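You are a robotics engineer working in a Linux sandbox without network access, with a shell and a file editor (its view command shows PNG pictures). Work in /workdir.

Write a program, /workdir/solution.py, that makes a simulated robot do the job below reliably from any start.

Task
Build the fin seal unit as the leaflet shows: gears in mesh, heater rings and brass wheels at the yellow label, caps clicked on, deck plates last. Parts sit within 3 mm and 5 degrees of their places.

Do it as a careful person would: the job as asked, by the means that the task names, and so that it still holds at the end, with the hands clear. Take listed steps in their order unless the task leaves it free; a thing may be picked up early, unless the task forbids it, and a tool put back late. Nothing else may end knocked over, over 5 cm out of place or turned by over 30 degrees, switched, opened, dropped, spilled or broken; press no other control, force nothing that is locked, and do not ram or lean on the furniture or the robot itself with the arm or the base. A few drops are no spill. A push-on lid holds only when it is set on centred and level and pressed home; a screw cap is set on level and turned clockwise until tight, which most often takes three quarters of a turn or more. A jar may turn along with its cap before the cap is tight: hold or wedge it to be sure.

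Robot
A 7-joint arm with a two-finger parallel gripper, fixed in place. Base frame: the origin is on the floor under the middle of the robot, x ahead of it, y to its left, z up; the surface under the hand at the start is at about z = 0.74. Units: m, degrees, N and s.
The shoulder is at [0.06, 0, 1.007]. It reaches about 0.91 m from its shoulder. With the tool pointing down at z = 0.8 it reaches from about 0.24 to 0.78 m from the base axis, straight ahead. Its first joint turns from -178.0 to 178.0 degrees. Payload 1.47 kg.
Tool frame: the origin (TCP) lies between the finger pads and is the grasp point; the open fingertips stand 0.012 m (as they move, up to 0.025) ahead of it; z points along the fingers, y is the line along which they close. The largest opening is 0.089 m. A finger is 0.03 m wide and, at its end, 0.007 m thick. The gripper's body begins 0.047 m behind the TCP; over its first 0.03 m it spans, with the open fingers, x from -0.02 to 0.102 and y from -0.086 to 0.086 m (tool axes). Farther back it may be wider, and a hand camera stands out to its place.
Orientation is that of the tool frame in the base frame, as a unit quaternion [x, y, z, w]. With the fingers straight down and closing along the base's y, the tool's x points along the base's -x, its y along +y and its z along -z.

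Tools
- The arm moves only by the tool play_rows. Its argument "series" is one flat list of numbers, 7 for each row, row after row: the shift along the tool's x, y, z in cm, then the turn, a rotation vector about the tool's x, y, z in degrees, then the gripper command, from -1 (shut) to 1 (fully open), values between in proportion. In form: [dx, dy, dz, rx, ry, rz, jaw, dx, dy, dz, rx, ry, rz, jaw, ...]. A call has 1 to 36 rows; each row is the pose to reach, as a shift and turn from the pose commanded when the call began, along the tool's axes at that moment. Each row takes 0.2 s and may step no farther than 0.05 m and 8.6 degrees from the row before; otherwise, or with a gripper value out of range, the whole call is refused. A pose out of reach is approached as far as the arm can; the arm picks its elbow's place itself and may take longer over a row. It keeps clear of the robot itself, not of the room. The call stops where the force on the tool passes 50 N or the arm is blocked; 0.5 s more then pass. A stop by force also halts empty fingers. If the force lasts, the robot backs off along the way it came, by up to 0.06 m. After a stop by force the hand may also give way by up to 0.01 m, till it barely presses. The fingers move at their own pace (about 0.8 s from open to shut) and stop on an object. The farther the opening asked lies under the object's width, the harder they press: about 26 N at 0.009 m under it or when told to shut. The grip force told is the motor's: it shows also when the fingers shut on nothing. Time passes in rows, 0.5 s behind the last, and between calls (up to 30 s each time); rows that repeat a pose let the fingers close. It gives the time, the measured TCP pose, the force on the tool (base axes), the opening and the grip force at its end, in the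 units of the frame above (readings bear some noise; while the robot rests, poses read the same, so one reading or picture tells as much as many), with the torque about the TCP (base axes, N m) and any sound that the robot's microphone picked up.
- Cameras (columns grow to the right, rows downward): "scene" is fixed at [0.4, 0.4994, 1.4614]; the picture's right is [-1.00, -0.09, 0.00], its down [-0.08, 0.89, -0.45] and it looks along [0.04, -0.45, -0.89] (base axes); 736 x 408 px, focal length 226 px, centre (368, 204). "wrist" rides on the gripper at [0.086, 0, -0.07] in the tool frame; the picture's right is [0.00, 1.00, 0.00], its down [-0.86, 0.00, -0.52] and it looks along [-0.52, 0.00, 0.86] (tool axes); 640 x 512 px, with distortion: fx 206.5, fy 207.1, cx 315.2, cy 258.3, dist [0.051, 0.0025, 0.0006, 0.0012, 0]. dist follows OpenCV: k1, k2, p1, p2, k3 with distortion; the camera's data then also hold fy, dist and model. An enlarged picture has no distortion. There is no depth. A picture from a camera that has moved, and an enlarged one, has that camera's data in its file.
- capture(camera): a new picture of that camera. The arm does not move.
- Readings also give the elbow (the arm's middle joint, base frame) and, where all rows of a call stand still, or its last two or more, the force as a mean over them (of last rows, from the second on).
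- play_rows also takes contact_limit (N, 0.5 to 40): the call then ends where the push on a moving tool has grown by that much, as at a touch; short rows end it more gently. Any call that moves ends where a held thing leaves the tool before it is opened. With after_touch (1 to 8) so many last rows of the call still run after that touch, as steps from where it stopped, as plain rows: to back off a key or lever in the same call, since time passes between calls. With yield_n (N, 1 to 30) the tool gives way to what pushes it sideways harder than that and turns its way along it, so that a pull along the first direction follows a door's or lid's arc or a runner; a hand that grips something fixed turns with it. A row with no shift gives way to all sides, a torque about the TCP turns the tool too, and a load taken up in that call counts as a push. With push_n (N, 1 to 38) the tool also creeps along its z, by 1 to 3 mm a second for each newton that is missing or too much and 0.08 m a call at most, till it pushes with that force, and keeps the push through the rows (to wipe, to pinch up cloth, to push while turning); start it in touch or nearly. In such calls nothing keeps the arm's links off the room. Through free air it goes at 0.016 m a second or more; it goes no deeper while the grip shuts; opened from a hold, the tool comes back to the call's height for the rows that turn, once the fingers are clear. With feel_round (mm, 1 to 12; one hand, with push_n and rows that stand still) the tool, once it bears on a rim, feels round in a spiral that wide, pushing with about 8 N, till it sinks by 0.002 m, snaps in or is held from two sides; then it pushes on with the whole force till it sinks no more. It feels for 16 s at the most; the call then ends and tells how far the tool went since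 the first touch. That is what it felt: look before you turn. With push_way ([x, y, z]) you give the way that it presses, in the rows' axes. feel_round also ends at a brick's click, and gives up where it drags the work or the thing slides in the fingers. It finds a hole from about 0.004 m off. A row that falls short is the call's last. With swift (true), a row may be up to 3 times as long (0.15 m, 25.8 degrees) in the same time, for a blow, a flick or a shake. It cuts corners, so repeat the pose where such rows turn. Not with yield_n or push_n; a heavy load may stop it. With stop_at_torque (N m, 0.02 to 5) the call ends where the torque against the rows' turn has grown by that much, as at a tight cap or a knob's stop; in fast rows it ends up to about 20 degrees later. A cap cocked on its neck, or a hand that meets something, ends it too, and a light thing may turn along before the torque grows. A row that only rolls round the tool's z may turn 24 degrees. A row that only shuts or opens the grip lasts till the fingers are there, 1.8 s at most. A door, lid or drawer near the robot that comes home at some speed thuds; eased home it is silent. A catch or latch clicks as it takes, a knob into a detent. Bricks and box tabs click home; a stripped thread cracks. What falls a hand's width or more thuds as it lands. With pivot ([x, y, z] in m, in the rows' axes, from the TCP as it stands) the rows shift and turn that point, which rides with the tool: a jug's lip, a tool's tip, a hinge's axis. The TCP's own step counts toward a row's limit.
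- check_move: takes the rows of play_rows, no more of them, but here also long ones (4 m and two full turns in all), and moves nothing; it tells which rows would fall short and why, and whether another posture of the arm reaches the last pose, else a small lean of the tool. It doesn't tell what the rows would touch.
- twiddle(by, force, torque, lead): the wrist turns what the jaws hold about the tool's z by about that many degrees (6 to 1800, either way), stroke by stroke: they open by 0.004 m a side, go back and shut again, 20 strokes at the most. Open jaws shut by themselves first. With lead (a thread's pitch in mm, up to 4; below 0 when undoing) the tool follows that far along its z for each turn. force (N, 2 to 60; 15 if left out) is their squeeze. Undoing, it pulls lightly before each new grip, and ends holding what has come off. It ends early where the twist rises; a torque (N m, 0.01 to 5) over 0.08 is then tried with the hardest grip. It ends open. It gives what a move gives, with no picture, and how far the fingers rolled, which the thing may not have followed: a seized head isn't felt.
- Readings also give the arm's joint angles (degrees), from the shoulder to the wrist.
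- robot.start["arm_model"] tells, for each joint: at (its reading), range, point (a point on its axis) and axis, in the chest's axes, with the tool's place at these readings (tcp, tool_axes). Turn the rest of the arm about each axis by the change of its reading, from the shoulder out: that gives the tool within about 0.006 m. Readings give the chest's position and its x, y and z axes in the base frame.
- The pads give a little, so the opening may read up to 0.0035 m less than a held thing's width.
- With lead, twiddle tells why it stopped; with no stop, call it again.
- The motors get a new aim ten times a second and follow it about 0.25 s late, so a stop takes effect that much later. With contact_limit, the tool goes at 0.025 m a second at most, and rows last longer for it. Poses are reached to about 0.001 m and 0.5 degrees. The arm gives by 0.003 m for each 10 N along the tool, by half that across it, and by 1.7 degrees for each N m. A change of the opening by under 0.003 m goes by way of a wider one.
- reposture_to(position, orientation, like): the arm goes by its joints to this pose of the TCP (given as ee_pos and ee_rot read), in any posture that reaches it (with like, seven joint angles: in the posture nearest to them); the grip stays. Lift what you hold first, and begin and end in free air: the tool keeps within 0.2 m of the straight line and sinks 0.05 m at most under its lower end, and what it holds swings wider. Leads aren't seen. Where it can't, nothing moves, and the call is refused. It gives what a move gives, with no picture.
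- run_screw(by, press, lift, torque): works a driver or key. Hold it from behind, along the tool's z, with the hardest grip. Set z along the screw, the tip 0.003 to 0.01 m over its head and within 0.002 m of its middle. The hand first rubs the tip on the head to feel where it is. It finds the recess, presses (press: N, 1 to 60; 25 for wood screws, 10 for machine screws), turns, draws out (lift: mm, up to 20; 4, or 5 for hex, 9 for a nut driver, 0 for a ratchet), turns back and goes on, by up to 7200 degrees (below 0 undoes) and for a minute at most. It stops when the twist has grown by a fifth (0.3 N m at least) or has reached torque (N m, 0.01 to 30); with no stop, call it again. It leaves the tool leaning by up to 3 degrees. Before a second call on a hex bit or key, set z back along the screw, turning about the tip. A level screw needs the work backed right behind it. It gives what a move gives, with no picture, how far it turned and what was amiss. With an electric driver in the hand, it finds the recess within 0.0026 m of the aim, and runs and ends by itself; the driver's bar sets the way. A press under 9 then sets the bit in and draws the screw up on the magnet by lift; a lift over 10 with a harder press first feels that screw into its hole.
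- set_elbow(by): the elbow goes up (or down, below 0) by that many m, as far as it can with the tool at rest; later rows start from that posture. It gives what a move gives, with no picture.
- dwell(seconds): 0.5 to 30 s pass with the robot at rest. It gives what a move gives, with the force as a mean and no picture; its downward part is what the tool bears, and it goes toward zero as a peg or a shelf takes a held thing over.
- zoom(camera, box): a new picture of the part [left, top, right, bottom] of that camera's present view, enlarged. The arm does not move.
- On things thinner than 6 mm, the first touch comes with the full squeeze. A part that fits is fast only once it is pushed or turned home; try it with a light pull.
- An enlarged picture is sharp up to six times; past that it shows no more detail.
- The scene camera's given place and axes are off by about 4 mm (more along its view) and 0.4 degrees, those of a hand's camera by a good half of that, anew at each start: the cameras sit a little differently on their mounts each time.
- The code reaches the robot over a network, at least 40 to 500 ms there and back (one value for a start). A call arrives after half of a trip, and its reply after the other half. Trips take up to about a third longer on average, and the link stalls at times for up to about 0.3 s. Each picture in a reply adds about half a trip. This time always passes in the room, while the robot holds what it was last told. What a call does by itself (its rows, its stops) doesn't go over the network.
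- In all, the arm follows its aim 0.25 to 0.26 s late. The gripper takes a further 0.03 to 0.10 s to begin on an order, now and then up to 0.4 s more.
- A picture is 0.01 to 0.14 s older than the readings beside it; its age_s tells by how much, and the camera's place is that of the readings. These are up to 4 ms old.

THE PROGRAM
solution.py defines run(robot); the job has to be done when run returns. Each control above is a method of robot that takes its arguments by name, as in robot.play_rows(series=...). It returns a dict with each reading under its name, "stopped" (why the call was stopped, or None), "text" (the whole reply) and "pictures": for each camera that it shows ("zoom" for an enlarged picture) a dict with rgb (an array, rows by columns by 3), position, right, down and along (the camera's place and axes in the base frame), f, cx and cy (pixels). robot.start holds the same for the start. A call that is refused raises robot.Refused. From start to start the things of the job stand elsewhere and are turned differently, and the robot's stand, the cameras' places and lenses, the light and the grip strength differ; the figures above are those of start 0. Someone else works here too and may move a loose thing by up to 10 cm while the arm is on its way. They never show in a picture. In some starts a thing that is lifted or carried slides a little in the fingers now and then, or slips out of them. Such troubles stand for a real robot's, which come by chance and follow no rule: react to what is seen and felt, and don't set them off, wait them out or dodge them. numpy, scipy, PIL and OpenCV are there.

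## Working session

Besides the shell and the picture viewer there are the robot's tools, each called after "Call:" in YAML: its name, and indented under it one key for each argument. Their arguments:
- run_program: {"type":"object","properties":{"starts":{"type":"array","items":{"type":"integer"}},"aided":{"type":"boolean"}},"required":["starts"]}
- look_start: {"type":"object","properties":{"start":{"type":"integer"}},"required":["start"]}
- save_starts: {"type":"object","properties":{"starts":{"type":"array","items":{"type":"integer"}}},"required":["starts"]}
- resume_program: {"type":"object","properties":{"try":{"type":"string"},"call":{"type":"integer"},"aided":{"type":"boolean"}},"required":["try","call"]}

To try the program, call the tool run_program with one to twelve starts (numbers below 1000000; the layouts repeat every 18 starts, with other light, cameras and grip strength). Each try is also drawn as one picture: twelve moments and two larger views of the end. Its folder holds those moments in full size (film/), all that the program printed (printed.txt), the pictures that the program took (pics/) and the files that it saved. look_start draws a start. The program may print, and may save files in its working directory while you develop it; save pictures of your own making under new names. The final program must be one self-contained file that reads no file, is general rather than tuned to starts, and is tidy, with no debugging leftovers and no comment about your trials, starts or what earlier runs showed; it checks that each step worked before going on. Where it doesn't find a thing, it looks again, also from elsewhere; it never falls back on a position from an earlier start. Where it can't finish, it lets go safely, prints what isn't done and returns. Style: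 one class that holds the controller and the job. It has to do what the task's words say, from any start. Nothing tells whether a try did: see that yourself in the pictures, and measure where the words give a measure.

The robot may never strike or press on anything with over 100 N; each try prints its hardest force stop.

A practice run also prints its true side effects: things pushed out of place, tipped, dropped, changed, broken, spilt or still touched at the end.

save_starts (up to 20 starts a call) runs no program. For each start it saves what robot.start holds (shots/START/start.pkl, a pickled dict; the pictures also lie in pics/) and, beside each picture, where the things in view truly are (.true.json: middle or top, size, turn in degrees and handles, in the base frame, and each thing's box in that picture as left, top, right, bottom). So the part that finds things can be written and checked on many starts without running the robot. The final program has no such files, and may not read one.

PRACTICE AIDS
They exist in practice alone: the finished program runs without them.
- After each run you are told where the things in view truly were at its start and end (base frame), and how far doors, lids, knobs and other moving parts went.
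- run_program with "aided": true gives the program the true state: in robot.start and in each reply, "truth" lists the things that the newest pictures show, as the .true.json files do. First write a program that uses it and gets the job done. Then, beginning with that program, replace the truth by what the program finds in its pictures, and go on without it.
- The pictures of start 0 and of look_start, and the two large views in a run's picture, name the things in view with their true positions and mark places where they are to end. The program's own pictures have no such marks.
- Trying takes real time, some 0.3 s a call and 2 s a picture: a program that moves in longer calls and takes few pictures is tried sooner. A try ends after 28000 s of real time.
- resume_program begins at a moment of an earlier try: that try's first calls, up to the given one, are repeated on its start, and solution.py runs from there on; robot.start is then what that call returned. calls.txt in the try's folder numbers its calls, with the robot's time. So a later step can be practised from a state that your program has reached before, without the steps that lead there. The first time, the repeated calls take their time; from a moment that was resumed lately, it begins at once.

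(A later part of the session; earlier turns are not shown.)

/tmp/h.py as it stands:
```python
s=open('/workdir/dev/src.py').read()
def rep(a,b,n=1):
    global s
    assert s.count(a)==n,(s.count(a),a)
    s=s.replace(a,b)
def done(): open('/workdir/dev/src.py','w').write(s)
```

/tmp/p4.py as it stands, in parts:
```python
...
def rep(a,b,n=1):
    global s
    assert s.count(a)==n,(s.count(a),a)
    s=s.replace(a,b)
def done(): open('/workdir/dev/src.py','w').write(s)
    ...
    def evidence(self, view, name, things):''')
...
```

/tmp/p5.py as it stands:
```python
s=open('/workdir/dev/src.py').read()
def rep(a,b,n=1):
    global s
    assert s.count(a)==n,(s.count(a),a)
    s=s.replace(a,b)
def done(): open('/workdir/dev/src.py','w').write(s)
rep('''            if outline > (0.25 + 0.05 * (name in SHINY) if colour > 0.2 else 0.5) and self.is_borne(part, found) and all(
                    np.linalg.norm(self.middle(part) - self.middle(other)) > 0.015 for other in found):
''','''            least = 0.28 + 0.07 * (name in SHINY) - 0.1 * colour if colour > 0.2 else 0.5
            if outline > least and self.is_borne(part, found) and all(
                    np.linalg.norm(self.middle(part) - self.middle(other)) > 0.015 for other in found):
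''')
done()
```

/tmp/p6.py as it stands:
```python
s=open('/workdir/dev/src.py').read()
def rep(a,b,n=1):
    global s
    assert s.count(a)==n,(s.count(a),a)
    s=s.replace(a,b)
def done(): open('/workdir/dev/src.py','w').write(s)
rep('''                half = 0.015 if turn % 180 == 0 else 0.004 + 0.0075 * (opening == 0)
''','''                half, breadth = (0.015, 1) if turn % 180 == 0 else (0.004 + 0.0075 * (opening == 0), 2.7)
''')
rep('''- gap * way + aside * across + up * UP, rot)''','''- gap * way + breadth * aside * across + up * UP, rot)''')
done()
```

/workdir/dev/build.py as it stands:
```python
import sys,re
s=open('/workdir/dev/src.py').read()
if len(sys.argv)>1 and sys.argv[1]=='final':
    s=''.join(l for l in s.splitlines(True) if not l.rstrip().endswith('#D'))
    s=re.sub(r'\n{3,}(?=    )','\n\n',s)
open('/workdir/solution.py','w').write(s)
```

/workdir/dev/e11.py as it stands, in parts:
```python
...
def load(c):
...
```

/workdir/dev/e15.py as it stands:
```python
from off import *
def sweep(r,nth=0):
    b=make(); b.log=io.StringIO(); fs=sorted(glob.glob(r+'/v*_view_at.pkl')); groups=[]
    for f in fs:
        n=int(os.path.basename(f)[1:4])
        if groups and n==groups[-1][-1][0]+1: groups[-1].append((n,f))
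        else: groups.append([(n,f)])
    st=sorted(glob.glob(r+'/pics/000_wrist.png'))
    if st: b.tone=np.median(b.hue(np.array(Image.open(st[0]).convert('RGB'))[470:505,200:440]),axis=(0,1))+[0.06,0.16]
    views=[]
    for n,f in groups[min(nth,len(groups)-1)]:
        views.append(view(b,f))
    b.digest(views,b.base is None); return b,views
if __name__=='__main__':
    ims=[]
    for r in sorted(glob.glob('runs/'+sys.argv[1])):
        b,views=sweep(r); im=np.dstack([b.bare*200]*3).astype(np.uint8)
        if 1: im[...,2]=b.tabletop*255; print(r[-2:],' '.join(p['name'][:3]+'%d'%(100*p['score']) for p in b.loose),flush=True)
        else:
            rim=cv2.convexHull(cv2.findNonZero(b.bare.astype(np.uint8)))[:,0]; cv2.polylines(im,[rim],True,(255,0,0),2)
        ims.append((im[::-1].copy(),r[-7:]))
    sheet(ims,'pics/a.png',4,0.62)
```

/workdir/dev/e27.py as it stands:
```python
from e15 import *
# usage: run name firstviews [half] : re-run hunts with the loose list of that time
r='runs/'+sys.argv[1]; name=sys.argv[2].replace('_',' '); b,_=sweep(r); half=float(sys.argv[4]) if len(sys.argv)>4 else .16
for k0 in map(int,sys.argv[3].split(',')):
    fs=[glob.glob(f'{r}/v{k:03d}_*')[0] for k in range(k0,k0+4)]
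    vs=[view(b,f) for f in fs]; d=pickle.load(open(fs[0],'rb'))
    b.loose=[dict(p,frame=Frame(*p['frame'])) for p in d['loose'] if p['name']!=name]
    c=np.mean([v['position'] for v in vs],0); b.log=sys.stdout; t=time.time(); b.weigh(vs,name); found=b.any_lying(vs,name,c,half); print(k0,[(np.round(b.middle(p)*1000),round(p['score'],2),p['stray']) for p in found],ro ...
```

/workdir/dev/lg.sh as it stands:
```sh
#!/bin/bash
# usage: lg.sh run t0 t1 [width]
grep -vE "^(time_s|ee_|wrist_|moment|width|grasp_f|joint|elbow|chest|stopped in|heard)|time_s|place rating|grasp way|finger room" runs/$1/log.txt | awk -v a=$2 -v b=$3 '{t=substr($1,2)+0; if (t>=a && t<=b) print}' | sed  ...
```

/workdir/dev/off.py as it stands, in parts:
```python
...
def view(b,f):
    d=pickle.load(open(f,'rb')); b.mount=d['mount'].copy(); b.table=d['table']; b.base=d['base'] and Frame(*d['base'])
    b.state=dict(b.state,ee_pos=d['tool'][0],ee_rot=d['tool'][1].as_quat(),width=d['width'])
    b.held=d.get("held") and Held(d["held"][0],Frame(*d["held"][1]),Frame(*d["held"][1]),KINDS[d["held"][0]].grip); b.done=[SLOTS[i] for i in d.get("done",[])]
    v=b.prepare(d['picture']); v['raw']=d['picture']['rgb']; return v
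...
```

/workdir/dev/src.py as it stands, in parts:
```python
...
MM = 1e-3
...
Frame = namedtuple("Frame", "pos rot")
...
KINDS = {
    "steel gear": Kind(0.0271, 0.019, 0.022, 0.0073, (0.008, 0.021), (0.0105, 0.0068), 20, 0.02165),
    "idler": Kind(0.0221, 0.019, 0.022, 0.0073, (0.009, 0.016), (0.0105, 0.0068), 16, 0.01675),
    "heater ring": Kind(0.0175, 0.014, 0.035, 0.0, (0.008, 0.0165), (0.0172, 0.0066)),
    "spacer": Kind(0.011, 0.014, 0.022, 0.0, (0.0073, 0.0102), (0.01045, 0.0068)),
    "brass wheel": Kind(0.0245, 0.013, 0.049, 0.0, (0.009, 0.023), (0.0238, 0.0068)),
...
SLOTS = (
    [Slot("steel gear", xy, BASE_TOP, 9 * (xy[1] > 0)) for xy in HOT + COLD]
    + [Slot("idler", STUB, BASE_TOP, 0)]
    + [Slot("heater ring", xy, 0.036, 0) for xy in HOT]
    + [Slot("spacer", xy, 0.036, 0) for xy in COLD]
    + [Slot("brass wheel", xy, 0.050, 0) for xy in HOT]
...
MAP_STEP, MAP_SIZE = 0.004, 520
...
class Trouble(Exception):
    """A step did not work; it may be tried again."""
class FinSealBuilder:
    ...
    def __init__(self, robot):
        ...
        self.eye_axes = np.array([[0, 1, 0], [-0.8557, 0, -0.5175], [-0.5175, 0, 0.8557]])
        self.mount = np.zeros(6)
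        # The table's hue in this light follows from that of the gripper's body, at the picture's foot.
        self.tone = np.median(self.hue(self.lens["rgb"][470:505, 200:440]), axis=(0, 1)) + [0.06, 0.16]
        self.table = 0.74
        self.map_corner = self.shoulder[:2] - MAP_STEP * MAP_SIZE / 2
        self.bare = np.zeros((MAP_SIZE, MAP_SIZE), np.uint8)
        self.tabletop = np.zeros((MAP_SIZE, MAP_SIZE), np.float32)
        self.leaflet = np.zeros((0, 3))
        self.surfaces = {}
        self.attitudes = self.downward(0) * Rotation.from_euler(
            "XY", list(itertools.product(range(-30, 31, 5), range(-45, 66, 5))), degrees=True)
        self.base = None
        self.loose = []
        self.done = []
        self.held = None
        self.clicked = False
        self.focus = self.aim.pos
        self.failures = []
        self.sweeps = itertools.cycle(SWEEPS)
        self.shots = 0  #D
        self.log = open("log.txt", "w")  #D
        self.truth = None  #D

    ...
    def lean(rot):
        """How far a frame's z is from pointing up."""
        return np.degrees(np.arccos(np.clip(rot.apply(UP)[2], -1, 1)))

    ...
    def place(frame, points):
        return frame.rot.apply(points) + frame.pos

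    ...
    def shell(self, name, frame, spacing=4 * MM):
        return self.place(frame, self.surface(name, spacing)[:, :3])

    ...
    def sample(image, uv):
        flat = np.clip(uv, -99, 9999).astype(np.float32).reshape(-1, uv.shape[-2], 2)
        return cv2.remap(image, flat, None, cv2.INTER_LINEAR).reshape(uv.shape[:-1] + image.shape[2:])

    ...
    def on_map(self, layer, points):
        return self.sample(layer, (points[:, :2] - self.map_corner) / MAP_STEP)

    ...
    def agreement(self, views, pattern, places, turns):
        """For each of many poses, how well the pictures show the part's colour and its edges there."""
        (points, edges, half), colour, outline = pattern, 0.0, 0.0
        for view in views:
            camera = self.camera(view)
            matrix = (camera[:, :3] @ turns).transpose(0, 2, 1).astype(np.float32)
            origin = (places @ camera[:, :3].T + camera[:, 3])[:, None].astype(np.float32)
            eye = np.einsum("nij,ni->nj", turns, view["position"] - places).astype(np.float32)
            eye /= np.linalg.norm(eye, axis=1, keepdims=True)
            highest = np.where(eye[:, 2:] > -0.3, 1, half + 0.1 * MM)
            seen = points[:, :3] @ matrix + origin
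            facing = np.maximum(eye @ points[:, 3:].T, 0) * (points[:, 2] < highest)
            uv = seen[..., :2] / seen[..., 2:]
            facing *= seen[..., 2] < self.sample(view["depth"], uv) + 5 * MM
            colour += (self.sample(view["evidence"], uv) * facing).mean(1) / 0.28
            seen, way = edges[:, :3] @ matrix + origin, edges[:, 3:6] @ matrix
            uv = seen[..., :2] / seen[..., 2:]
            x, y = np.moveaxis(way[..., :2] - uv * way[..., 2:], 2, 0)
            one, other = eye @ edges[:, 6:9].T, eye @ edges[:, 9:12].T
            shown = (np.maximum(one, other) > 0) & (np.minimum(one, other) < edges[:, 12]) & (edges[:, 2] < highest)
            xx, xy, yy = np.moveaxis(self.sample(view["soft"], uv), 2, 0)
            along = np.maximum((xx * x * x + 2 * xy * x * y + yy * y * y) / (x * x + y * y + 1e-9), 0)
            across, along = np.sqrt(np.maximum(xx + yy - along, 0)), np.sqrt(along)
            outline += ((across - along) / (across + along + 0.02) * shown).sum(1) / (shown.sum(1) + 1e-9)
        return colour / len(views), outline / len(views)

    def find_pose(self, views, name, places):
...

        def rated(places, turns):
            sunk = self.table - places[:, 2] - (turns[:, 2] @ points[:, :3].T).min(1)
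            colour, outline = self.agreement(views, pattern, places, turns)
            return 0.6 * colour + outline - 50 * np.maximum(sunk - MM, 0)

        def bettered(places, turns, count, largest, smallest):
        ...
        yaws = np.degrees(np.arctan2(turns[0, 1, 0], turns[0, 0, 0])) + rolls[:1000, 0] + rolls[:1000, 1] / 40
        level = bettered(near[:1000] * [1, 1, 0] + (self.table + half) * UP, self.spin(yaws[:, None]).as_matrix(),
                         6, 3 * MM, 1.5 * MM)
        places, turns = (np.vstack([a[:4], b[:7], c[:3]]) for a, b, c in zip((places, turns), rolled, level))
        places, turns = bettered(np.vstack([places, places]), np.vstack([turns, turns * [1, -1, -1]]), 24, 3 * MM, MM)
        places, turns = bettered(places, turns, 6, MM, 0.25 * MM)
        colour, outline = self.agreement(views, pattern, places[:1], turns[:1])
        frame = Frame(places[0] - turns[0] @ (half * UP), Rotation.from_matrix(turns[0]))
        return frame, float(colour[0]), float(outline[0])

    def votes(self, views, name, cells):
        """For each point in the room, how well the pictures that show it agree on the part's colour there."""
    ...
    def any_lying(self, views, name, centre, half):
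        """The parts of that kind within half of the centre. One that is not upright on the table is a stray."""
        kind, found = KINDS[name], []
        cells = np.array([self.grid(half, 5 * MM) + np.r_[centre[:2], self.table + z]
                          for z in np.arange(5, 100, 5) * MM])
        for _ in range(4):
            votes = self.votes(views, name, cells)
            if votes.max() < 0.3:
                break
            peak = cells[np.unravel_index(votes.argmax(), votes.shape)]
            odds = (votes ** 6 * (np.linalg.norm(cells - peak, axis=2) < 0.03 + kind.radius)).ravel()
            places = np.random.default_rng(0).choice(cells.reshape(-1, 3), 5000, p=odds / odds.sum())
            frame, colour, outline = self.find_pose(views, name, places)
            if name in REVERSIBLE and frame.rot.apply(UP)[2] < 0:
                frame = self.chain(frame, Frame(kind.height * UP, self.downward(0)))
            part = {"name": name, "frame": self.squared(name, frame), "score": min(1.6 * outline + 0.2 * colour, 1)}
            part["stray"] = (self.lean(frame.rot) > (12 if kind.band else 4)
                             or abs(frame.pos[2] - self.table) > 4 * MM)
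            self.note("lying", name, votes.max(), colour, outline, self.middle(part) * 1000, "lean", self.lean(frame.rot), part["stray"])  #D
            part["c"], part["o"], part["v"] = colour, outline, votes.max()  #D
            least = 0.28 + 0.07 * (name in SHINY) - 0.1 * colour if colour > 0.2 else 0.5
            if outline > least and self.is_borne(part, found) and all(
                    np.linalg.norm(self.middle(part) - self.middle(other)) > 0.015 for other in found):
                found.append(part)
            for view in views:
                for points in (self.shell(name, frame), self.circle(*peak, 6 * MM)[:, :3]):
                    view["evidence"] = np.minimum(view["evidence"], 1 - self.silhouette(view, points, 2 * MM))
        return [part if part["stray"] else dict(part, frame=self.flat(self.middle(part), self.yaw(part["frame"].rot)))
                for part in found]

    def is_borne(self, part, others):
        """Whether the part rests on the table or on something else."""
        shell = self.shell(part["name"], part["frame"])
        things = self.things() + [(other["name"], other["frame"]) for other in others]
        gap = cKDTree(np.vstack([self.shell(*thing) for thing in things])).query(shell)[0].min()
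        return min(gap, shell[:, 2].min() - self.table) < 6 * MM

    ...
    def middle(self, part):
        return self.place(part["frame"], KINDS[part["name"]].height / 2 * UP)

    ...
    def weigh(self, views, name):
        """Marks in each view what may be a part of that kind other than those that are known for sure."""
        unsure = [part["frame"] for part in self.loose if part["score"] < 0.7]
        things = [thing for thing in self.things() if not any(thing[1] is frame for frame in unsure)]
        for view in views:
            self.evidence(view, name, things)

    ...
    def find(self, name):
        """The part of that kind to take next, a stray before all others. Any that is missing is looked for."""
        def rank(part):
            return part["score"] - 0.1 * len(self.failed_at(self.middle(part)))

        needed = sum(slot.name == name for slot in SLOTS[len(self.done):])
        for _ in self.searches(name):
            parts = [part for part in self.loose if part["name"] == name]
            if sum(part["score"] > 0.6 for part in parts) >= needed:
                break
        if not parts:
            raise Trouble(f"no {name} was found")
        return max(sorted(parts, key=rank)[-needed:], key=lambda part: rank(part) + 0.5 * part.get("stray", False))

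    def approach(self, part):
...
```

View /workdir/pics/a.png

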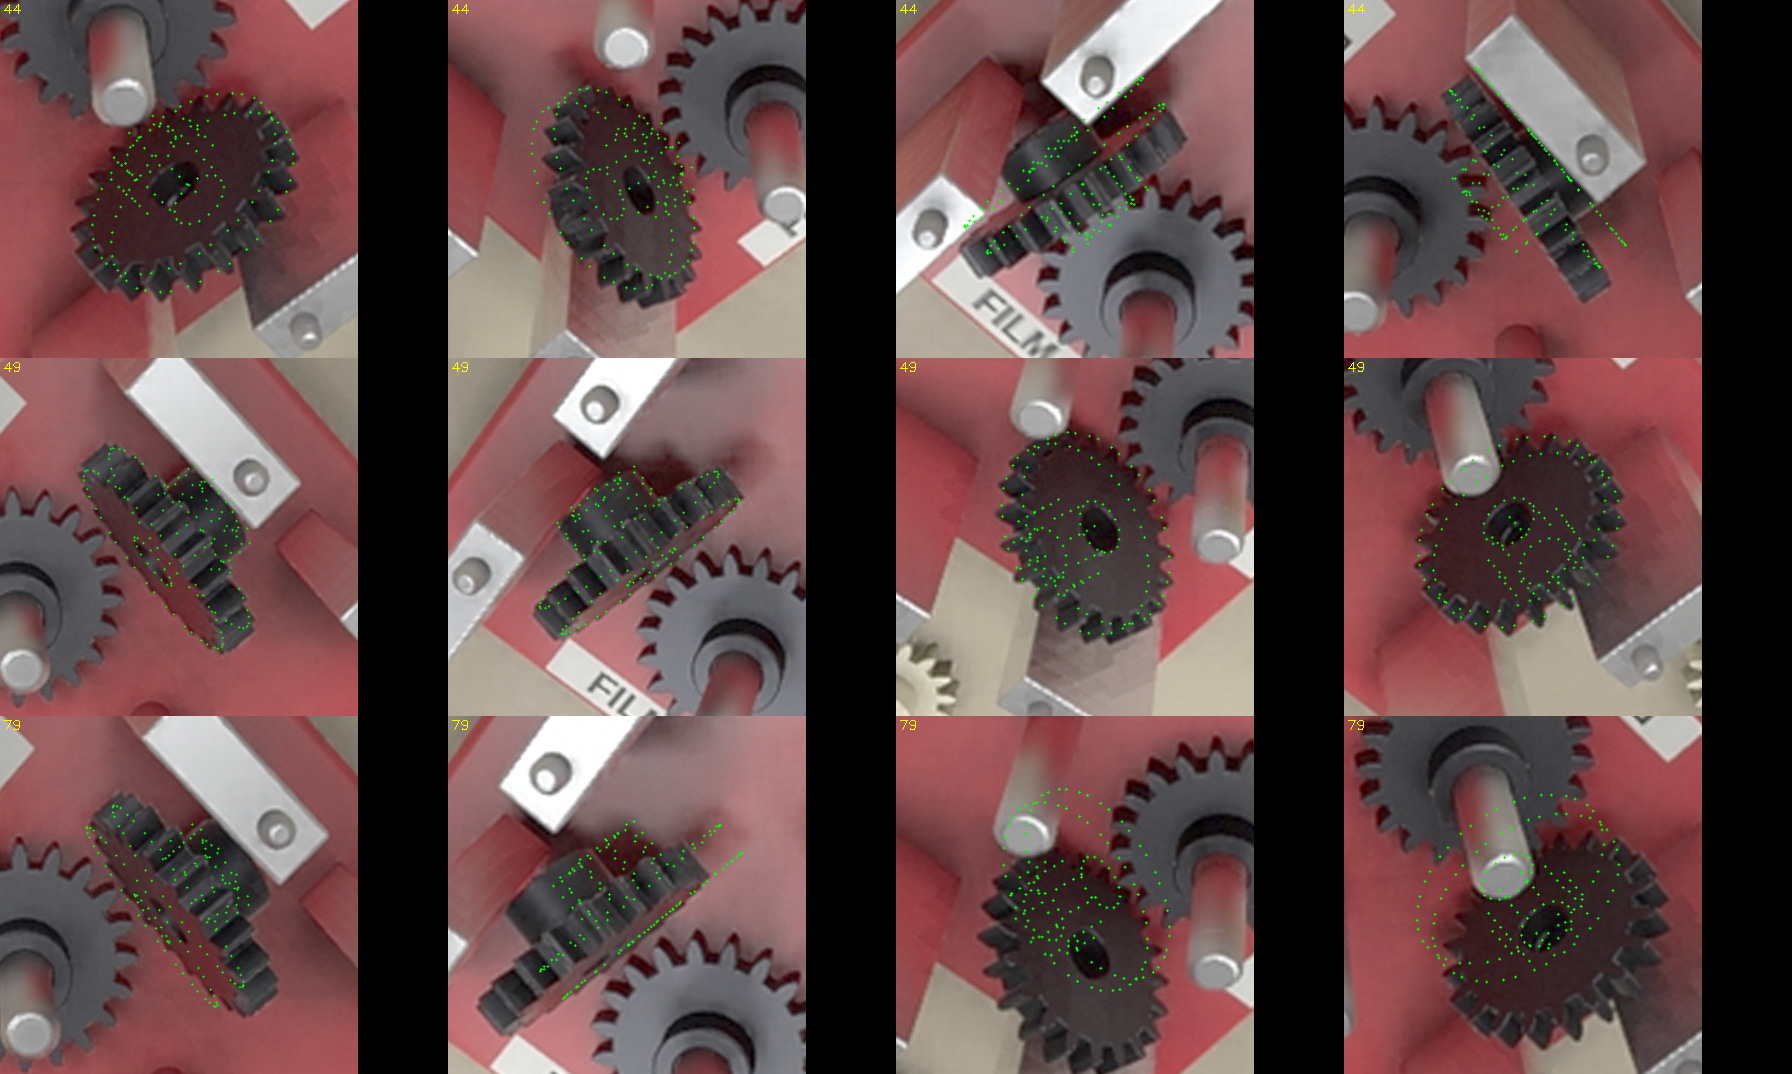

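```bash
cd /workdir && python3 dev/e34.py 025_start1033 spacer 87,92 | cut -c1-200; grep -n "DROP\|TROUBLE\|== Slot" runs/025_start1031/log.txt | cut -c1-120 | head -24
```

```text
[0s p0] lying spacer 0.34729773 0.049 0.487 [427.71 472.75 770.66] lean 73.207 True
[0s p0] lying spacer 0.35735232 0.068 0.483 [428.45 472.38 770.81] lean 67.489 True
13:[63s p12] == Slot(name='steel gear', xy=(0.045, -0.025), z=0.017, turn=0) 0
22:[114s p14] DROP steel gear True [ 22.67 -38.65 140.  ] None
23:[114s p14] TROUBLE dropped on purpose
24:[114s p14] == Slot(name='steel gear', xy=(0.045, -0.025), z=0.017, turn=0) 1
48:[246s p30] == Slot(name='steel gear', xy=(0.045, 0.025), z=0.017, turn=9) 0
66:[288s p35] == Slot(name='steel gear', xy=(-0.045, -0.025), z=0.017, turn=0) 0
83:[326s p40] == Slot(name='steel gear', xy=(-0.045, 0.025), z=0.017, turn=9) 0
92:[354s p42] DROP steel gear True [-45.99  25.82 140.  ] None
93:[354s p42] TROUBLE dropped on purpose
94:[354s p42] == Slot(name='steel gear', xy=(-0.045, 0.025), z=0.017, turn=9) 1
149:[708s p74] == Slot(name='idler', xy=(0.0, 0.025), z=0.017, turn=0) 0
167:[762s p79] DROP idler False [-279.42  -98.91  140.  ] None
168:[762s p79] TROUBLE dropped on purpose
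169:[762s p79] == Slot(name='idler', xy=(0.0, 0.025), z=0.017, turn=0) 1
204:[972s p105] == Slot(name='heater ring', xy=(0.045, -0.025), z=0.036, turn=0) 0
222:[1029s p110] DROP heater ring True [ 78.72 -15.37 140.  ] None
223:[1029s p110] TROUBLE dropped on purpose
224:[1029s p110] == Slot(name='heater ring', xy=(0.045, -0.025), z=0.036, turn=0) 1
264:[1183s p139] == Slot(name='heater ring', xy=(0.045, 0.025), z=0.036, turn=0) 0
282:[1254s p156] TROUBLE no heater ring was found
283:[1254s p156] == Slot(name='heater ring', xy=(0.045, 0.025), z=0.036, turn=0) 1
304:[1375s p180] TROUBLE no heater ring was found
305:[1375s p180] == Slot(name='heater ring', xy=(0.045, 0.025), z=0.036, turn=0) 2
330:[1498s p204] TROUBLE no heater ring was found
```

View /workdir/pics/a.png

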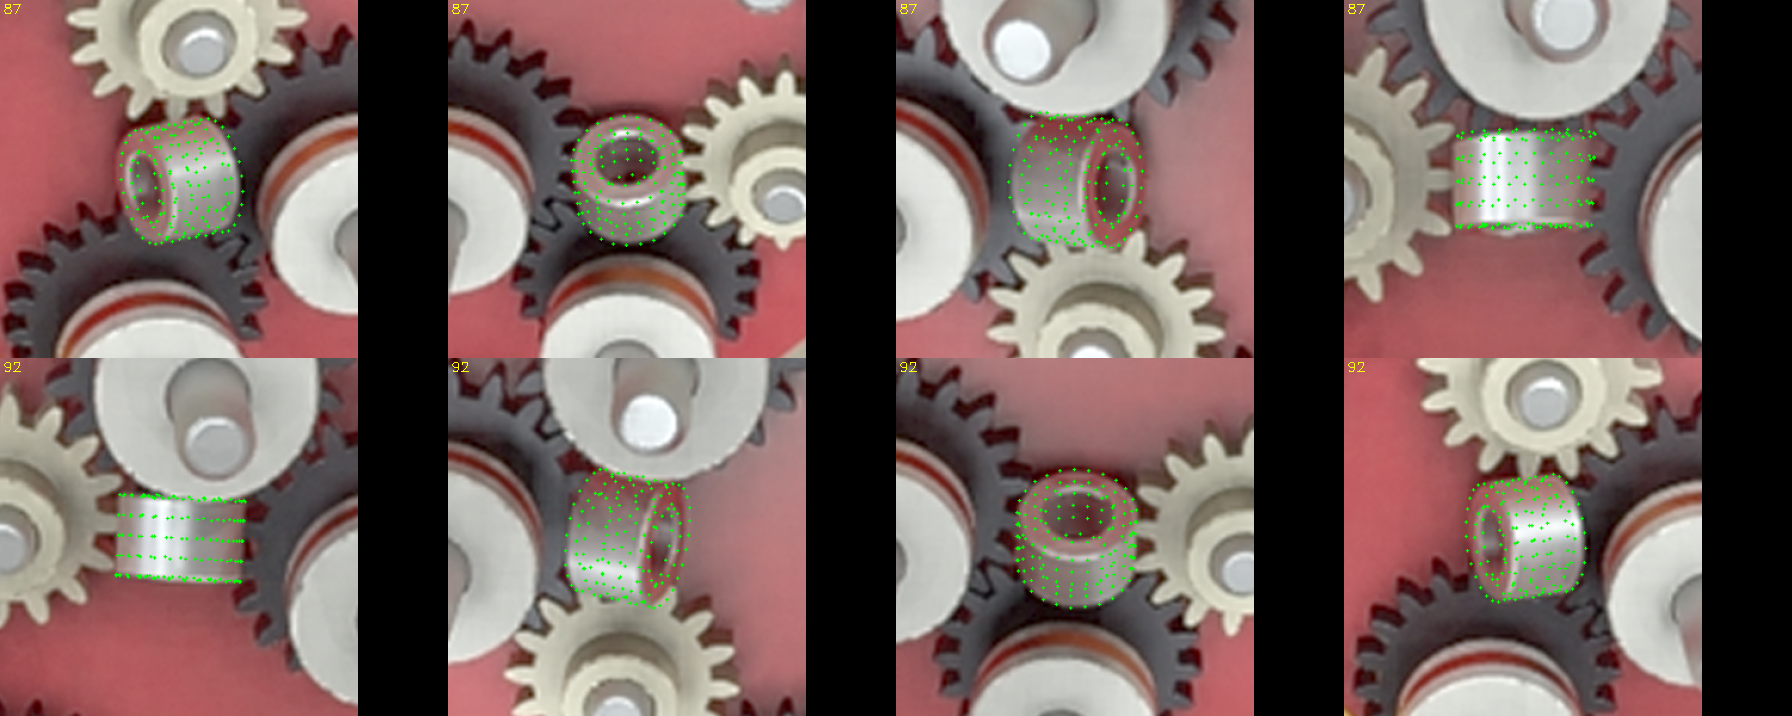

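```bash
cd /workdir && dev/lg.sh 025_start1031 970 1260 170 | grep -v "posture None" | head -50; python3 - <<'EOF'
import pickle,glob
for k in list(range(108,117)):
    f=glob.glob(f'/workdir/runs/025_start1031/v{k:03d}_*')[0]; d=pickle.load(open(f,'rb'))
    t=d['truth']
    if t: print(k,[(x.get('name'),x.get('middle')) for x in (t if isinstance(t,list) else sum(t.values(),[])) if 'ring' in str(x.get('name'))])
EOF
```

```text
[972s p105] seated 0.942 [0.05 0.11 1.14]
[972s p105] == Slot(name='heater ring', xy=(0.045, -0.025), z=0.036, turn=0) 0
[978s p106] sight [('heate', 1.0, 862, 109), ('brass', 0.5, 862, 107), ('brass', 0.49, 861, 108), ('brass', 0.47, 862, 108), ('brass', 0.49, 863, 108), ('brass', 0.48, 86
[985s p107] measured heater ring 0.989 [862.92 109.37 738.87] 0.0 moved [0.92 0.03 0.  ]
[990s p107] gripped 0.034 27.9 [-0.1, -0.4, -0.2] [-0.02, 0.0, 0.03] [ 0.73 -0.15  0.48]
[1002s p107]    stopped: row 5: touch heard None F [-0.2, -0.2, 0.0] [718.9 156.5 770.7] [9.2, 45.8, -0.9, 89.5, 45.8, 35.6, -90.8]
[1002s p107] put down [720.6  159.91 738.85] lean 0.268 gap 0.0 left [ 0.13 -0.69  0.  ] [9.2, 45.8, -0.9, 89.5, 45.8, 35.6, -90.8]
[1010s p109] sight [('heate', 1.0, 721, 158), ('brass', 0.42, 623, 103), ('brass', 0.5, 720, 157), ('brass', 0.48, 721, 157), ('brass', 0.49, 722, 157), ('brass', 0.49, 7
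[1015s p110] measured heater ring 0.991 [720.66 159.56 738.87] 0.0 moved [-0.03  1.18  0.  ]
[1023s p110] gripped 0.035 27.7 [-0.5, -0.3, 0.6] [-0.03, 0.02, -0.05] [ 0.51 -1.05 -0.11]
[1029s p110] DROP heater ring True [ 78.72 -15.37 140.  ] None
[1029s p110] TROUBLE dropped on purpose
[1029s p110] == Slot(name='heater ring', xy=(0.045, -0.025), z=0.036, turn=0) 1
[1030s p110]    stopped: None heard thud, thud F [0.1, -0.4, -0.8] [533.4 376.6 879.6] [39.7, 30.4, -1.6, 90.1, 1.1, 59.3, -92.2]
[1044s p114]    mend [65.8, 26.0, -43.6, 86.7, 18.4, 74.4, 119.6]
[1051s p115] seated 0.327 [-0.57  1.17 -0.29]
[1087s p126] map [('deck ', 0.93, 407, 338), ('deck ', 0.9, 338, 270), ('brass', 1.0, 620, 101), ('brass', 1.0, 688, 252), ('green', 0.95, 577, 228), ('green', 0.94, 513,
[1087s p126] suspects []
[1126s p134] map [('deck ', 0.93, 407, 338), ('deck ', 0.9, 338, 270), ('brass', 1.0, 620, 101), ('brass', 1.0, 688, 252), ('green', 0.96, 578, 227), ('green', 0.95, 517,
[1126s p134] suspects []
[1154s p135] sight [('heate', 0.99, 733, 47), ('brass', 0.47, 731, 45), ('brass', 0.46, 733, 45), ('brass', 0.48, 731, 46), ('brass', 0.47, 733, 46)]
[1160s p136] measured heater ring 1.0 [731.91  47.3  738.87] 0.0 moved [-0.65  0.71  0.  ]
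[1166s p136] gripped 0.034 27.9 [0.1, -0.1, 0.3] [0.01, -0.03, 0.01] [ 1.23 -0.41 -1.41]
[1171s p137] base 0.841 [-0.29 -0.05  0.  ] -0.008
[1174s p138] hold 0.928 [-0.65  0.42 -0.  ] [-0. -0. -0.] w 0.034
[1174s p138] hold 0.949 [-0.01  0.61 -0.58] [-0.    0.91 -0.  ] w 0.034
[1177s p138] over [ 0.31 -0.44  0.21] [16.8, 36.8, 27.5, 91.0, -19.1, 57.2, -118.7]
[1180s p138]    stopped: row 2: touch heard None F [-0.1, -0.6, 0.4] [533.1 376.7 800.7] [18.7, 39.8, 24.5, 92.5, -19.5, 52.3, -118.4]
[1180s p138]   down [-0.64 -0.21  0.3 ] [-0.1, -0.6, 0.4] [0.0, 0.02, -0.01]
[1183s p139] seated 0.891 [0.03 0.6  1.4 ]
[1183s p139] == Slot(name='heater ring', xy=(0.045, 0.025), z=0.036, turn=0) 0
[1216s p149] map [('deck ', 0.93, 407, 338), ('deck ', 0.9, 337, 271), ('brass', 1.0, 620, 101), ('brass', 1.0, 688, 252), ('green', 0.97, 578, 230), ('green', 0.95, 517,
[1216s p149] suspects []
[1254s p156] map [('deck ', 0.93, 407, 338), ('deck ', 0.9, 337, 271), ('brass', 1.0, 620, 101), ('brass', 1.0, 688, 252), ('green', 0.97, 578, 230), ('green', 0.95, 517,
[1254s p156] suspects []
[1254s p156] TROUBLE no heater ring was found
[1254s p156] == Slot(name='heater ring', xy=(0.045, 0.025), z=0.036, turn=0) 1
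108 [('heater ring', None), ('heater ring', None)]
109 [('heater ring', None), ('heater ring', None)]
110 [('heater ring', None), ('heater ring', None)]
111 [('heater ring', None), ('heater ring', None)]
112 [('heater ring', None), ('heater ring', None)]
113 [('heater ring', None), ('heater ring', None)]
114 [('heater ring', None), ('heater ring', None)]
115 [('heater ring', None), ('heater ring', None)]
116 [('heater ring', None), ('heater ring', None)]
```

```bash
cd /workdir && cat /tmp/h.py - > /tmp/p4.py <<'EOF'
rep('''        self.leaflet = np.zeros((0, 3))
''','''        self.relief = np.zeros((MAP_SIZE, MAP_SIZE), np.float32)
        self.leaflet = np.zeros((0, 3))
''')
rep('''        self.failures = []
''','''        self.failures = []
        self.leniency = 0.0
''')
rep('''        return self.sample(layer, (points[:, :2] - self.map_corner) / MAP_STEP)''','''        return self.sample(layer, (points[..., :2] - self.map_corner) / MAP_STEP)''')
rep('''        def rated(places, turns):
            sunk = self.table - places[:, 2] - (turns[:, 2] @ points[:, :3].T).min(1)
            colour, outline = self.agreement(views, pattern, places, turns)
            return 0.6 * colour + outline - 50 * np.maximum(sunk - MM, 0)
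''','''        def sunk(places, turns):
            spots = places[:, None] + points[:, :3] @ turns.transpose(0, 2, 1)
            inside = (spots[..., 2] < self.on_map(self.relief, spots) - 2 * MM).mean(1)
            return 50 * np.maximum(self.table - spots[..., 2].min(1) - MM, 0) + 2 * np.maximum(inside - 0.05, 0)

        def rated(places, turns):
            colour, outline = self.agreement(views, pattern, places, turns)
            return 0.6 * colour + outline - sunk(places, turns)
''')
rep('''        return frame, float(colour[0]), float(outline[0])
''','''        self.last = sunk(places[:1], turns[:1])[0]  #D
        return frame, float(colour[0]), float(outline[0] - sunk(places[:1], turns[:1])[0])
''')
rep('''            if votes.max() < 0.3:
                break
''','''            if votes.max() < 0.3 - self.leniency:
                break
''')
rep('''"lean", self.lean(frame.rot), part["stray"])  #D''','''"lean", self.lean(frame.rot), part["stray"], "sunk", self.last)  #D''')
rep('''            if outline > least and self.is_borne(part, found) and all(''','''            if outline > least - self.leniency and self.is_borne(part, found) and all(''')
rep('''        for view in views:
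            self.evidence(view, name, things)
''','''        for view in views:
            self.evidence(view, name, things)
        self.relief = self.heights([thing for thing in things if thing[1].pos[2] < self.table + 0.04])

    def heights(self, things):
        """A map of how high the things stand, shrunk a little at their sides."""
        points = np.vstack([self.shell(*thing, 2 * MM) for thing in things])
        relief = np.full((MAP_SIZE, MAP_SIZE), self.table, np.float32)
        col, row = np.clip(((points[:, :2] - self.map_corner) / MAP_STEP).round(), 0, MAP_SIZE - 1).astype(int).T
        np.maximum.at(relief, (row, col), points[:, 2])
        return cv2.erode(relief, np.ones((3, 3), np.uint8))
''')
rep('''        if not parts:
            raise Trouble(f"no {name} was found")
''','''        if not parts:
            self.leniency = min(self.leniency + 0.04, 0.1)
            raise Trouble(f"no {name} was found")
''')
rep('''        else:
            self.clicked = False
        if not (attempt''','''        else:
            self.clicked, self.leniency = False, 0.0
        if not (attempt''')
done()
EOF
python3 /tmp/p4.py; python3 dev/e34.py 025_start1028 steel_gear 44,49,79,59,74 | cut -c1-200
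```

```text
[0s p0] lying steel gear 0.6385827 0.396 0.229 [672.2  -41.9  777.33] lean 78.005 True sunk 0.0
[0s p0] lying steel gear 0.67369586 0.388 0.279 [674.59 -35.   782.18] lean 103.177 True sunk 0.0
[0s p0] lying steel gear 0.674696 0.416 0.275 [674.46 -34.6  782.26] lean 103.119 True sunk 0.0
[0s p0] lying steel gear 0.65113 0.388 0.294 [674.64 -35.02 781.95] lean 104.154 True sunk 0.0
[0s p0] lying steel gear 0.64253294 0.39 0.213 [672.29 -42.51 777.41] lean 77.607 True sunk 0.0
```

```bash
cd /workdir && cat /tmp/h.py - > /tmp/p5.py <<'EOF'
rep('''        places, turns = bettered(np.vstack([places, places]), np.vstack([turns, turns * [1, -1, -1]]), 24, 3 * MM, MM)
''','''        # One face is easily taken for the other, so each pose is also tried turned over and a thickness aside.
        places = np.vstack([places + side * 2 * half * turns[:, :, 2] for side in (0, 0, -1, 1)])
        places, turns = bettered(places, np.vstack([turns] + [turns * [1, -1, -1]] * 3), 44, 3.5 * MM, MM)
''')
done()
EOF
python3 /tmp/p5.py; time python3 dev/e34.py 025_start1028 steel_gear 44,49,79,59,74 | cut -c1-200
```

```text
[0s p0] lying steel gear 0.6385827 0.354 0.267 [674.51 -34.63 782.24] lean 102.836 True sunk 0.0
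[0s p0] lying steel gear 0.67369586 0.396 0.274 [674.63 -35.02 781.89] lean 103.484 True sunk 0.0
[0s p0] lying steel gear 0.674696 0.388 0.29 [675.11 -35.66 783.7 ] lean 100.827 True sunk 0.0
[0s p0] lying steel gear 0.65113 0.39 0.293 [674.7  -35.03 781.87] lean 103.991 True sunk 0.0
[0s p0] lying steel gear 0.64253294 0.368 0.259 [674.5  -34.74 782.15] lean 102.902 True sunk 0.0
real	1m0.801s
user	1m23.944s
sys	0m3.713s
```

```bash
cd /workdir && cat > dev/e35.py <<'EOF'
import os; os.environ['OMP_NUM_THREADS']='1'; os.environ['OPENBLAS_NUM_THREADS']='1'
from e15 import *
import re
cv2.setNumThreads(1)
# usage: runglob : replays every hunt, next to what the log says
for r in sorted(sum((glob.glob('runs/'+a) for a in sys.argv[1:]),[])):
    b,_=sweep(r); L=open(r+'/log.txt').read().split('\n')
    ks=sorted(int(os.path.basename(f)[1:4]) for f in glob.glob(r+'/v*_hunt.pkl')); i=0; n=0
    while i+3<len(ks) and n<26:
        if ks[i+3]!=ks[i]+3: i+=1; continue
        k0=ks[i]; i+=4; n+=1
        fs=[glob.glob(f'{r}/v{k:03d}_*')[0] for k in range(k0,k0+4)]
        vs=[view(b,f) for f in fs]; d=pickle.load(open(fs[0],'rb')); name=SLOTS[len(b.done)].name
        c=np.mean([v['position'] for v in vs],0); half=float(np.clip(((c[2]-b.table-0.03)/0.9-0.24)*2,0.05,0.16))
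        b.loose=[dict(p,frame=Frame(*p['frame'])) for p in d['loose']]
        b.loose=[p for p in b.loose if p['name']!=name or np.linalg.norm(b.middle(p)[:2]-c[:2])>half-0.02]
        b.log=io.StringIO(); b.weigh(vs,name); found=b.any_lying(vs,name,c,half)
        def parse(lines):
            out=[]
            for l in lines:
                x=[float(v) for v in re.findall(r'-?\d+\.?\d*(?:e-?\d+)?',l.split(name)[1])]
                out.append(x)
            return out
        new=parse([l for l in b.log.getvalue().split('\n') if 'lying' in l]); old=parse([l for l in L if f' p{k0+3}] lying '+name in l])
        print(json.dumps(dict(run=r[5:],k=k0,name=name,half=half,new=new,old=old,found=[(b.middle(p)*1000).tolist() for p in found])),flush=True)
EOF
(python3 dev/e35.py '022_*' '023_*' > /tmp/b1.json 2>/tmp/b1.err &) ; (python3 dev/e35.py '025_*' '024_*' > /tmp/b2.json 2>/tmp/b2.err &) ; sleep 570; wc -l /tmp/b?.json; cat /tmp/b?.err
```

```text
   56 /tmp/b1.json
   17 /tmp/b2.json
   73 total
```

```bash
sleep 575; wc -l /tmp/b?.json; pgrep -f e35 | wc -l
```

```text
  115 /tmp/b1.json
   59 /tmp/b2.json
  174 total
2
```

```bash
sleep 575; wc -l /tmp/b?.json; pgrep -f e35 | wc -l; tail -1 /tmp/b1.json | cut -c1-60; tail -1 /tmp/b2.json | cut -c1-60
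```

```text
  155 /tmp/b1.json
  117 /tmp/b2.json
  272 total
2
{"run": "023_start83", "k": 20, "name": "steel gear", "half"
{"run": "025_start1032", "k": 214, "name": "cap", "half": 0.
```

```bash
sleep 500; cd /workdir; cat > dev/e36.py <<'EOF'
import json,numpy as np
SH=("heater ring","spacer","deck plate")
def ok(name,x): 
    v,c,o=x[:3]; return o>(0.28+0.07*(name in SH)-0.1*c if c>0.2 else 0.5)
n=same=0
for f in ('/tmp/b1.json','/tmp/b2.json'):
    for l in open(f):
        d=json.loads(l); name=d['name']; n+=1
        A=[x for x in d['old'] if ok(name,x)]; B=[x for x in d['new'] if ok(name,x)]
        def match(x,S): return any(np.linalg.norm(np.subtract(x[3:6],y[3:6]))<4 and min(abs(x[6]-y[6]),abs(180-x[6]-y[6]) if name in('spacer','heater ring','brass wheel','green wheel') else 999)<20 for y in S)
        lost=[x for x in A if not match(x,B)]; won=[x for x in B if not match(x,A)]
        f=lambda x:'c%.2f o%.2f (%d %d %d) l%d'%(x[1],x[2],*x[3:6],x[6])+(' s%.2f'%x[7] if len(x)>7 and x[7]>0 else '')
        near=lambda x,S:[f(y) for y in S if np.linalg.norm(np.subtract(x[3:6],y[3:6]))<25]
        if lost or won:
            print(d['run'][:3]+d['run'][9:],d['k'],name[:6],*['LOST %s -> %s'%(f(x),near(x,d['new'])) for x in lost],*['WON %s <- %s'%(f(x),near(x,d['old'])) for x in won if not near(x,lost)])
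        else: same+=1
print(n,same)
EOF
python3 dev/e36.py | cut -c1-220; pgrep -f e35 | wc -l
```

```text
0221023 246 cap WON c0.64 o0.63 (649 236 747) l171 <- ['c0.36 o0.20 (647 226 758) l47']
0221026 80 idler WON c0.58 o0.37 (451 430 762) l89 <- ['c-0.08 o0.36 (451 429 761) l90']
0221026 84 idler WON c0.75 o0.27 (451 429 762) l89 <- ['c0.03 o0.09 (444 418 756) l134']
0221026 130 idler WON c0.71 o0.25 (451 430 762) l89 <- ['c-0.12 o0.25 (451 429 762) l88']
0221026 154 idler WON c0.72 o0.34 (451 429 761) l89 <- ['c-0.10 o0.35 (452 430 761) l90']
0221026 177 idler WON c0.71 o0.25 (451 429 761) l90 <- ['c0.00 o0.08 (444 417 755) l135']
0251028 44 steel  WON c0.35 o0.27 (674 -34 782) l102 <- ['c-0.06 o0.24 (671 -41 780) l78']
0251028 49 steel  WON c0.40 o0.27 (674 -35 781) l103 <- ['c-0.03 o0.27 (674 -35 784) l99']
0251028 59 steel  WON c0.39 o0.30 (674 -35 782) l104 <- ['c0.00 o0.30 (674 -35 782) l104']
0251028 74 steel  WON c0.37 o0.26 (674 -34 782) l102 <- ['c-0.00 o0.18 (671 -29 776) l100']
0251028 79 steel  WON c0.39 o0.29 (675 -35 783) l100 <- ['c-0.03 o0.29 (674 -35 784) l100']
0251028 113 steel  WON c0.41 o0.27 (674 -34 782) l102 <- ['c-0.12 o0.26 (674 -32 780) l91']
0251028 124 steel  WON c0.40 o0.32 (674 -35 782) l102 <- ['c-0.02 o0.32 (674 -35 782) l103']
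0251028 139 steel  WON c0.35 o0.25 (674 -34 782) l102 <- ['c-0.08 o0.22 (671 -41 781) l77']
0251028 144 steel  WON c0.41 o0.28 (674 -34 781) l102 <- ['c-0.05 o0.30 (674 -35 783) l101']
0251028 173 steel  WON c0.35 o0.29 (675 -35 782) l101 <- ['c-0.05 o0.21 (672 -41 779) l78']
0251028 178 steel  WON c0.42 o0.28 (674 -34 781) l103 <- ['c-0.03 o0.28 (674 -35 783) l100']
0251028 189 steel  WON c0.39 o0.33 (674 -34 781) l103 <- ['c-0.01 o0.33 (674 -34 782) l103']
0251028 204 steel  WON c0.38 o0.25 (674 -34 782) l102 <- ['c-0.00 o0.18 (674 -34 782) l104']
0251028 209 steel  WON c0.43 o0.27 (674 -34 781) l102 <- ['c-0.04 o0.28 (674 -36 784) l99']
0251029 136 spacer LOST c0.38 o0.43 (691 413 749) l89 -> []
0251030 73 brass  WON c0.84 o0.65 (584 -500 746) l2 <- []
318 296
0
```

```bash
cd /workdir; grep -n "DROP\|TROUBLE" runs/025_start1029/log.txt | cut -c1-120; t=$(grep "does not go home" runs/025_start1029/log.txt | head -1 | sed 's/^\[\([0-9]*\)s.*/\1/'); dev/lg.sh 025_start1029 $((t-60)) $((t+5)) 130 | grep -v "posture None\|stopped"; echo; t=$(grep "not where" runs/025_start1029/log.txt | head -1 | sed 's/^\[\([0-9]*\)s.*/\1/'); dev/lg.sh 025_start1029 $((t-130)) $((t+150)) 150 | grep -v "posture None\|stopped"
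```

```text
77:[235s p29] DROP steel gear True [ -8.28  22.11 140.  ] None
78:[235s p29] TROUBLE dropped on purpose
208:[729s p80] TROUBLE the heater ring does not go home
247:[842s p93] DROP spacer False [ 94.64  14.96 140.  ] None
248:[842s p93] TROUBLE dropped on purpose
278:[941s p105] DROP spacer True [ 27.81  18.76 140.  ] None
279:[941s p105] TROUBLE dropped on purpose
288:[994s p115] TROUBLE the spacer is not where it was seen
294:[1081s p130] TROUBLE the spacer is not where it was seen
429:[1459s p176] DROP cap True [-11.33  -4.92 140.  ] None
430:[1459s p176] TROUBLE dropped on purpose
491:[1718s p206] DROP cap True [-44.91 -25.21 140.  ] None
492:[1718s p206] TROUBLE dropped on purpose
545:[1883s p226] DROP cap False [-152.19   -2.53  140.  ] thud
546:[1883s p226] TROUBLE dropped on purpose
[672s p77] base 0.965 [-0.6   0.07  0.  ] 0.023
[674s p78] hold 0.99 [-0.08  0.17  0.01] [ 0. -0. -0.] w 0.035
[674s p78] hold 0.99 [ 0.22  0.28 -0.21] [ 0.    0.74 -0.  ] w 0.035
[679s p78] over [-0.46  0.08 -0.71] [54.9, 32.0, -24.6, 97.7, 15.9, 53.8, -50.9]
[680s p78]   down [ -0.22  -0.32 -33.59] [-0.1, -0.3, 0.3] [0.0, -0.01, -0.02]
[686s p78]   down [ -0.65   0.01 -23.39] [-3.5, -1.6, -1.2] [-0.01, 0.05, 0.03]
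[692s p78]   down [ -0.7    0.22 -21.89] [-4.6, -2.7, 0.1] [-0.02, 0.05, 0.0]
[694s p79] hold 0.96 [ 0.13  0.34 -0.02] [-0. -0. -0.] w 0.035
[694s p79] hold 0.95 [-2.09  0.29  1.56] [-0.   -2.84  0.  ] w 0.035
[698s p79] over [-0.59  0.07 -0.05] [53.0, 30.0, -22.3, 100.3, 16.5, 50.5, -52.0]
[699s p79]   down [  2.61  -0.46 -34.49] [0.6, 0.0, 0.3] [0.0, -0.02, 0.01]
[705s p79]   down [  3.04   1.19 -34.37] [0.1, -0.8, 0.7] [-0.03, 0.05, -0.01]
[711s p79]   down [  2.69   1.17 -33.69] [0.4, -0.1, 0.4] [0.03, -0.02, 0.0]
[712s p80] hold 0.77 [-1.66  0.2   0.01] [ 0.  0. -0.] w 0.035
[712s p80] hold 0.85 [-3.51  0.15  1.64] [ 0.   -7.35 -0.  ] w 0.035
[716s p80] over [0.01 0.17 0.49] [52.2, 31.4, -21.2, 97.5, 13.6, 53.7, -49.5]
[717s p80]   down [ -1.75  -0.12 -26.19] [-2.7, -2.2, 2.4] [0.05, 0.06, -0.01]
[723s p80]   down [ -1.8    0.1  -25.69] [-3.6, -2.6, -0.1] [-0.04, 0.05, -0.01]
[729s p80]   down [ -1.51   0.02 -24.59] [-3.2, -2.4, 1.0] [-0.06, 0.05, -0.01]
[729s p80] TROUBLE the heater ring does not go home
[729s p80] == Slot(name='heater ring', xy=(0.045, 0.025), z=0.036, turn=0) 1

[877s p98] seated 0.516 [ 0.1   0.24 -0.3 ]
[888s p99] sight [('heate', 0.43, 453, 409), ('heate', 0.42, 454, 409), ('space', 0.99, 453, 409)]
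[894s p100] measured spacer 0.947 [453.12 409.99 738.76] 0.0 moved [0.09 0.89 0.  ]
[899s p100] gripped 0.02 27.7 [-0.7, -0.8, 0.0] [0.04, 0.01, 0.03] [-1.17  0.69  0.07]
[903s p101] base 0.937 [-0.2  -0.13  0.  ] 0.006
[906s p102] hold 0.976 [ 1.1   0.27 -0.01] [0. 0. 0.] w 0.02
[906s p102] hold 0.975 [ 1.43  0.28 -0.33] [-0.   0.1  0. ] w 0.02
[911s p102] over [ 0.15  0.99 -0.29] [25.4, 40.7, 1.2, 79.6, -1.0, 60.0, -90.3]
[914s p102]   down [-0.66  0.21  0.09] [-3.3, 0.2, 4.2] [0.02, 0.04, 0.02]
[917s p103] seated 0.766 [ 0.51 -0.23  0.64]
[917s p103] == Slot(name='spacer', xy=(-0.045, 0.025), z=0.036, turn=0) 0
[922s p104] sight [('heate', 0.42, 161, 571), ('heate', 0.41, 161, 572), ('space', 0.98, 161, 571)]
[928s p105] measured spacer 0.979 [160.75 571.28 738.76] 0.0 moved [-0.19  0.67  0.  ]
[934s p105] gripped 0.022 27.7 [0.3, 0.1, 0.0] [0.0, 0.02, 0.03] [ 1.99 -0.48 -0.23]
[941s p105] DROP spacer True [ 27.81  18.76 140.  ] None
[941s p105] TROUBLE dropped on purpose
[941s p105] == Slot(name='spacer', xy=(-0.045, 0.025), z=0.036, turn=0) 1
[957s p109] lying spacer 0.66913074 0.265 0.327 [572.35 396.97 768.41] lean 81.946 True
[965s p110] seated 0.436 [-0.03 -0.42  0.35]
[978s p114] lying spacer 0.6489206 0.24 0.386 [572.48 397.48 767.65] lean 83.569 True
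[994s p115] sight [('brass', 0.55, 647, 106), ('brass', 0.57, 646, 107), ('brass', 0.58, 647, 107), ('brass', 0.57, 648, 107), ('brass', 0.57, 646, 10
[994s p115] TROUBLE the spacer is not where it was seen
[994s p115] == Slot(name='spacer', xy=(-0.045, 0.025), z=0.036, turn=0) 2
[1013s p120] seated 0.372 [0.09 0.32 0.2 ]
[1027s p124] lying spacer 0.6814053 0.228 0.372 [572.21 398.13 766.07] lean 88.543 True
[1027s p124] nudge 35.512 room 2.905 [109.85 -12.23  52.98] 255.0 0.03 [-12.94 -48.3    0.  ]
[1059s p124] at stray [ 1.63 -1.12  0.95] [47.2, 41.4, -9.1, 87.6, 7.9, 52.0, 15.2]
[1081s p130] TROUBLE the spacer is not where it was seen
[1081s p130] == Slot(name='spacer', xy=(-0.045, 0.025), z=0.036, turn=0) 3
[1097s p134] lying spacer 0.73561335 0.384 0.394 [691.54 413.33 750.12] lean 85.312 True
[1097s p134] lying spacer 0.5869703 0.142 0.31 [690.59 546.85 813.24] lean 83.966 True
[1114s p135] seated 0.442 [ 0.44 -0.07 -0.14]
[1127s p139] lying spacer 0.815477 0.381 0.428 [691.56 413.7  749.98] lean 89.933 True
[1127s p139] pinch 69 15.289 room 3.268 width 0.022 turn -146.078 x,y up [-10.   0.] miss, gap [16.63  0.27]
[1127s p139] way out [0. 0. 2.] 0.01 (np.int64(0), np.float64(0.0038399583735468845)) straight 0.01 (np.int64(0), np.float64(0.0038399583735468845))
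```

```bash
cd /workdir && python3 dev/e27.py 025_start1029 spacer 136 0.1 | cut -c1-150; cat /tmp/h.py - > /tmp/p6.py <<'EOF'
rep('''        """Presses lightly and works the part about, till the bore or the teeth find their way."""
        teeth, start = KINDS[slot.name].teeth, self.aim
        pivot = self.place(start, self.held.frame.pos)
''','''        """Gives way to any side load, presses lightly and works the part about, till bore or teeth find their way."""
        start = Frame(self.aim.pos + SIDE_GIVE * np.multiply(self.state["wrist_force"], [1, 1, 0]), self.aim.rot)
        teeth, pivot = KINDS[slot.name].teeth, self.place(start, self.held.frame.pos)
''')
rep('''WRIST_TURN = 165
''','''WRIST_TURN = 165
SIDE_GIVE = 0.2 * MM
''')
rep('''for lead in (0.15, -0.05, 0.15))''','''for lead in (0.15, 0.0, 0.15))''')
done()
EOF
python3 /tmp/p6.py && python3 dev/build.py && cd dev && timeout 500 python3 mock.py 3 2>&1 | tail -3
```

```text
[0s p0] lying spacer 0.80491567 0.384 0.428 [691.55 413.64 749.94] lean 89.487 True sunk 0.0
136 [(array([692., 414., 750.]), 0.76, np.True_)] 11
The fin seal unit is built.
3 19 grasp [-0.5 -0.1] place [4.4 4.5] pd 3 {'reach': (np.float64(0.1), 'cap'), 'leaf': (np.float64(37.4), 'cap'), 'turn': (np.float64(4.0), 'cap'), 'rmin': (np.float64(375.0), 'deck plate')} 42
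```

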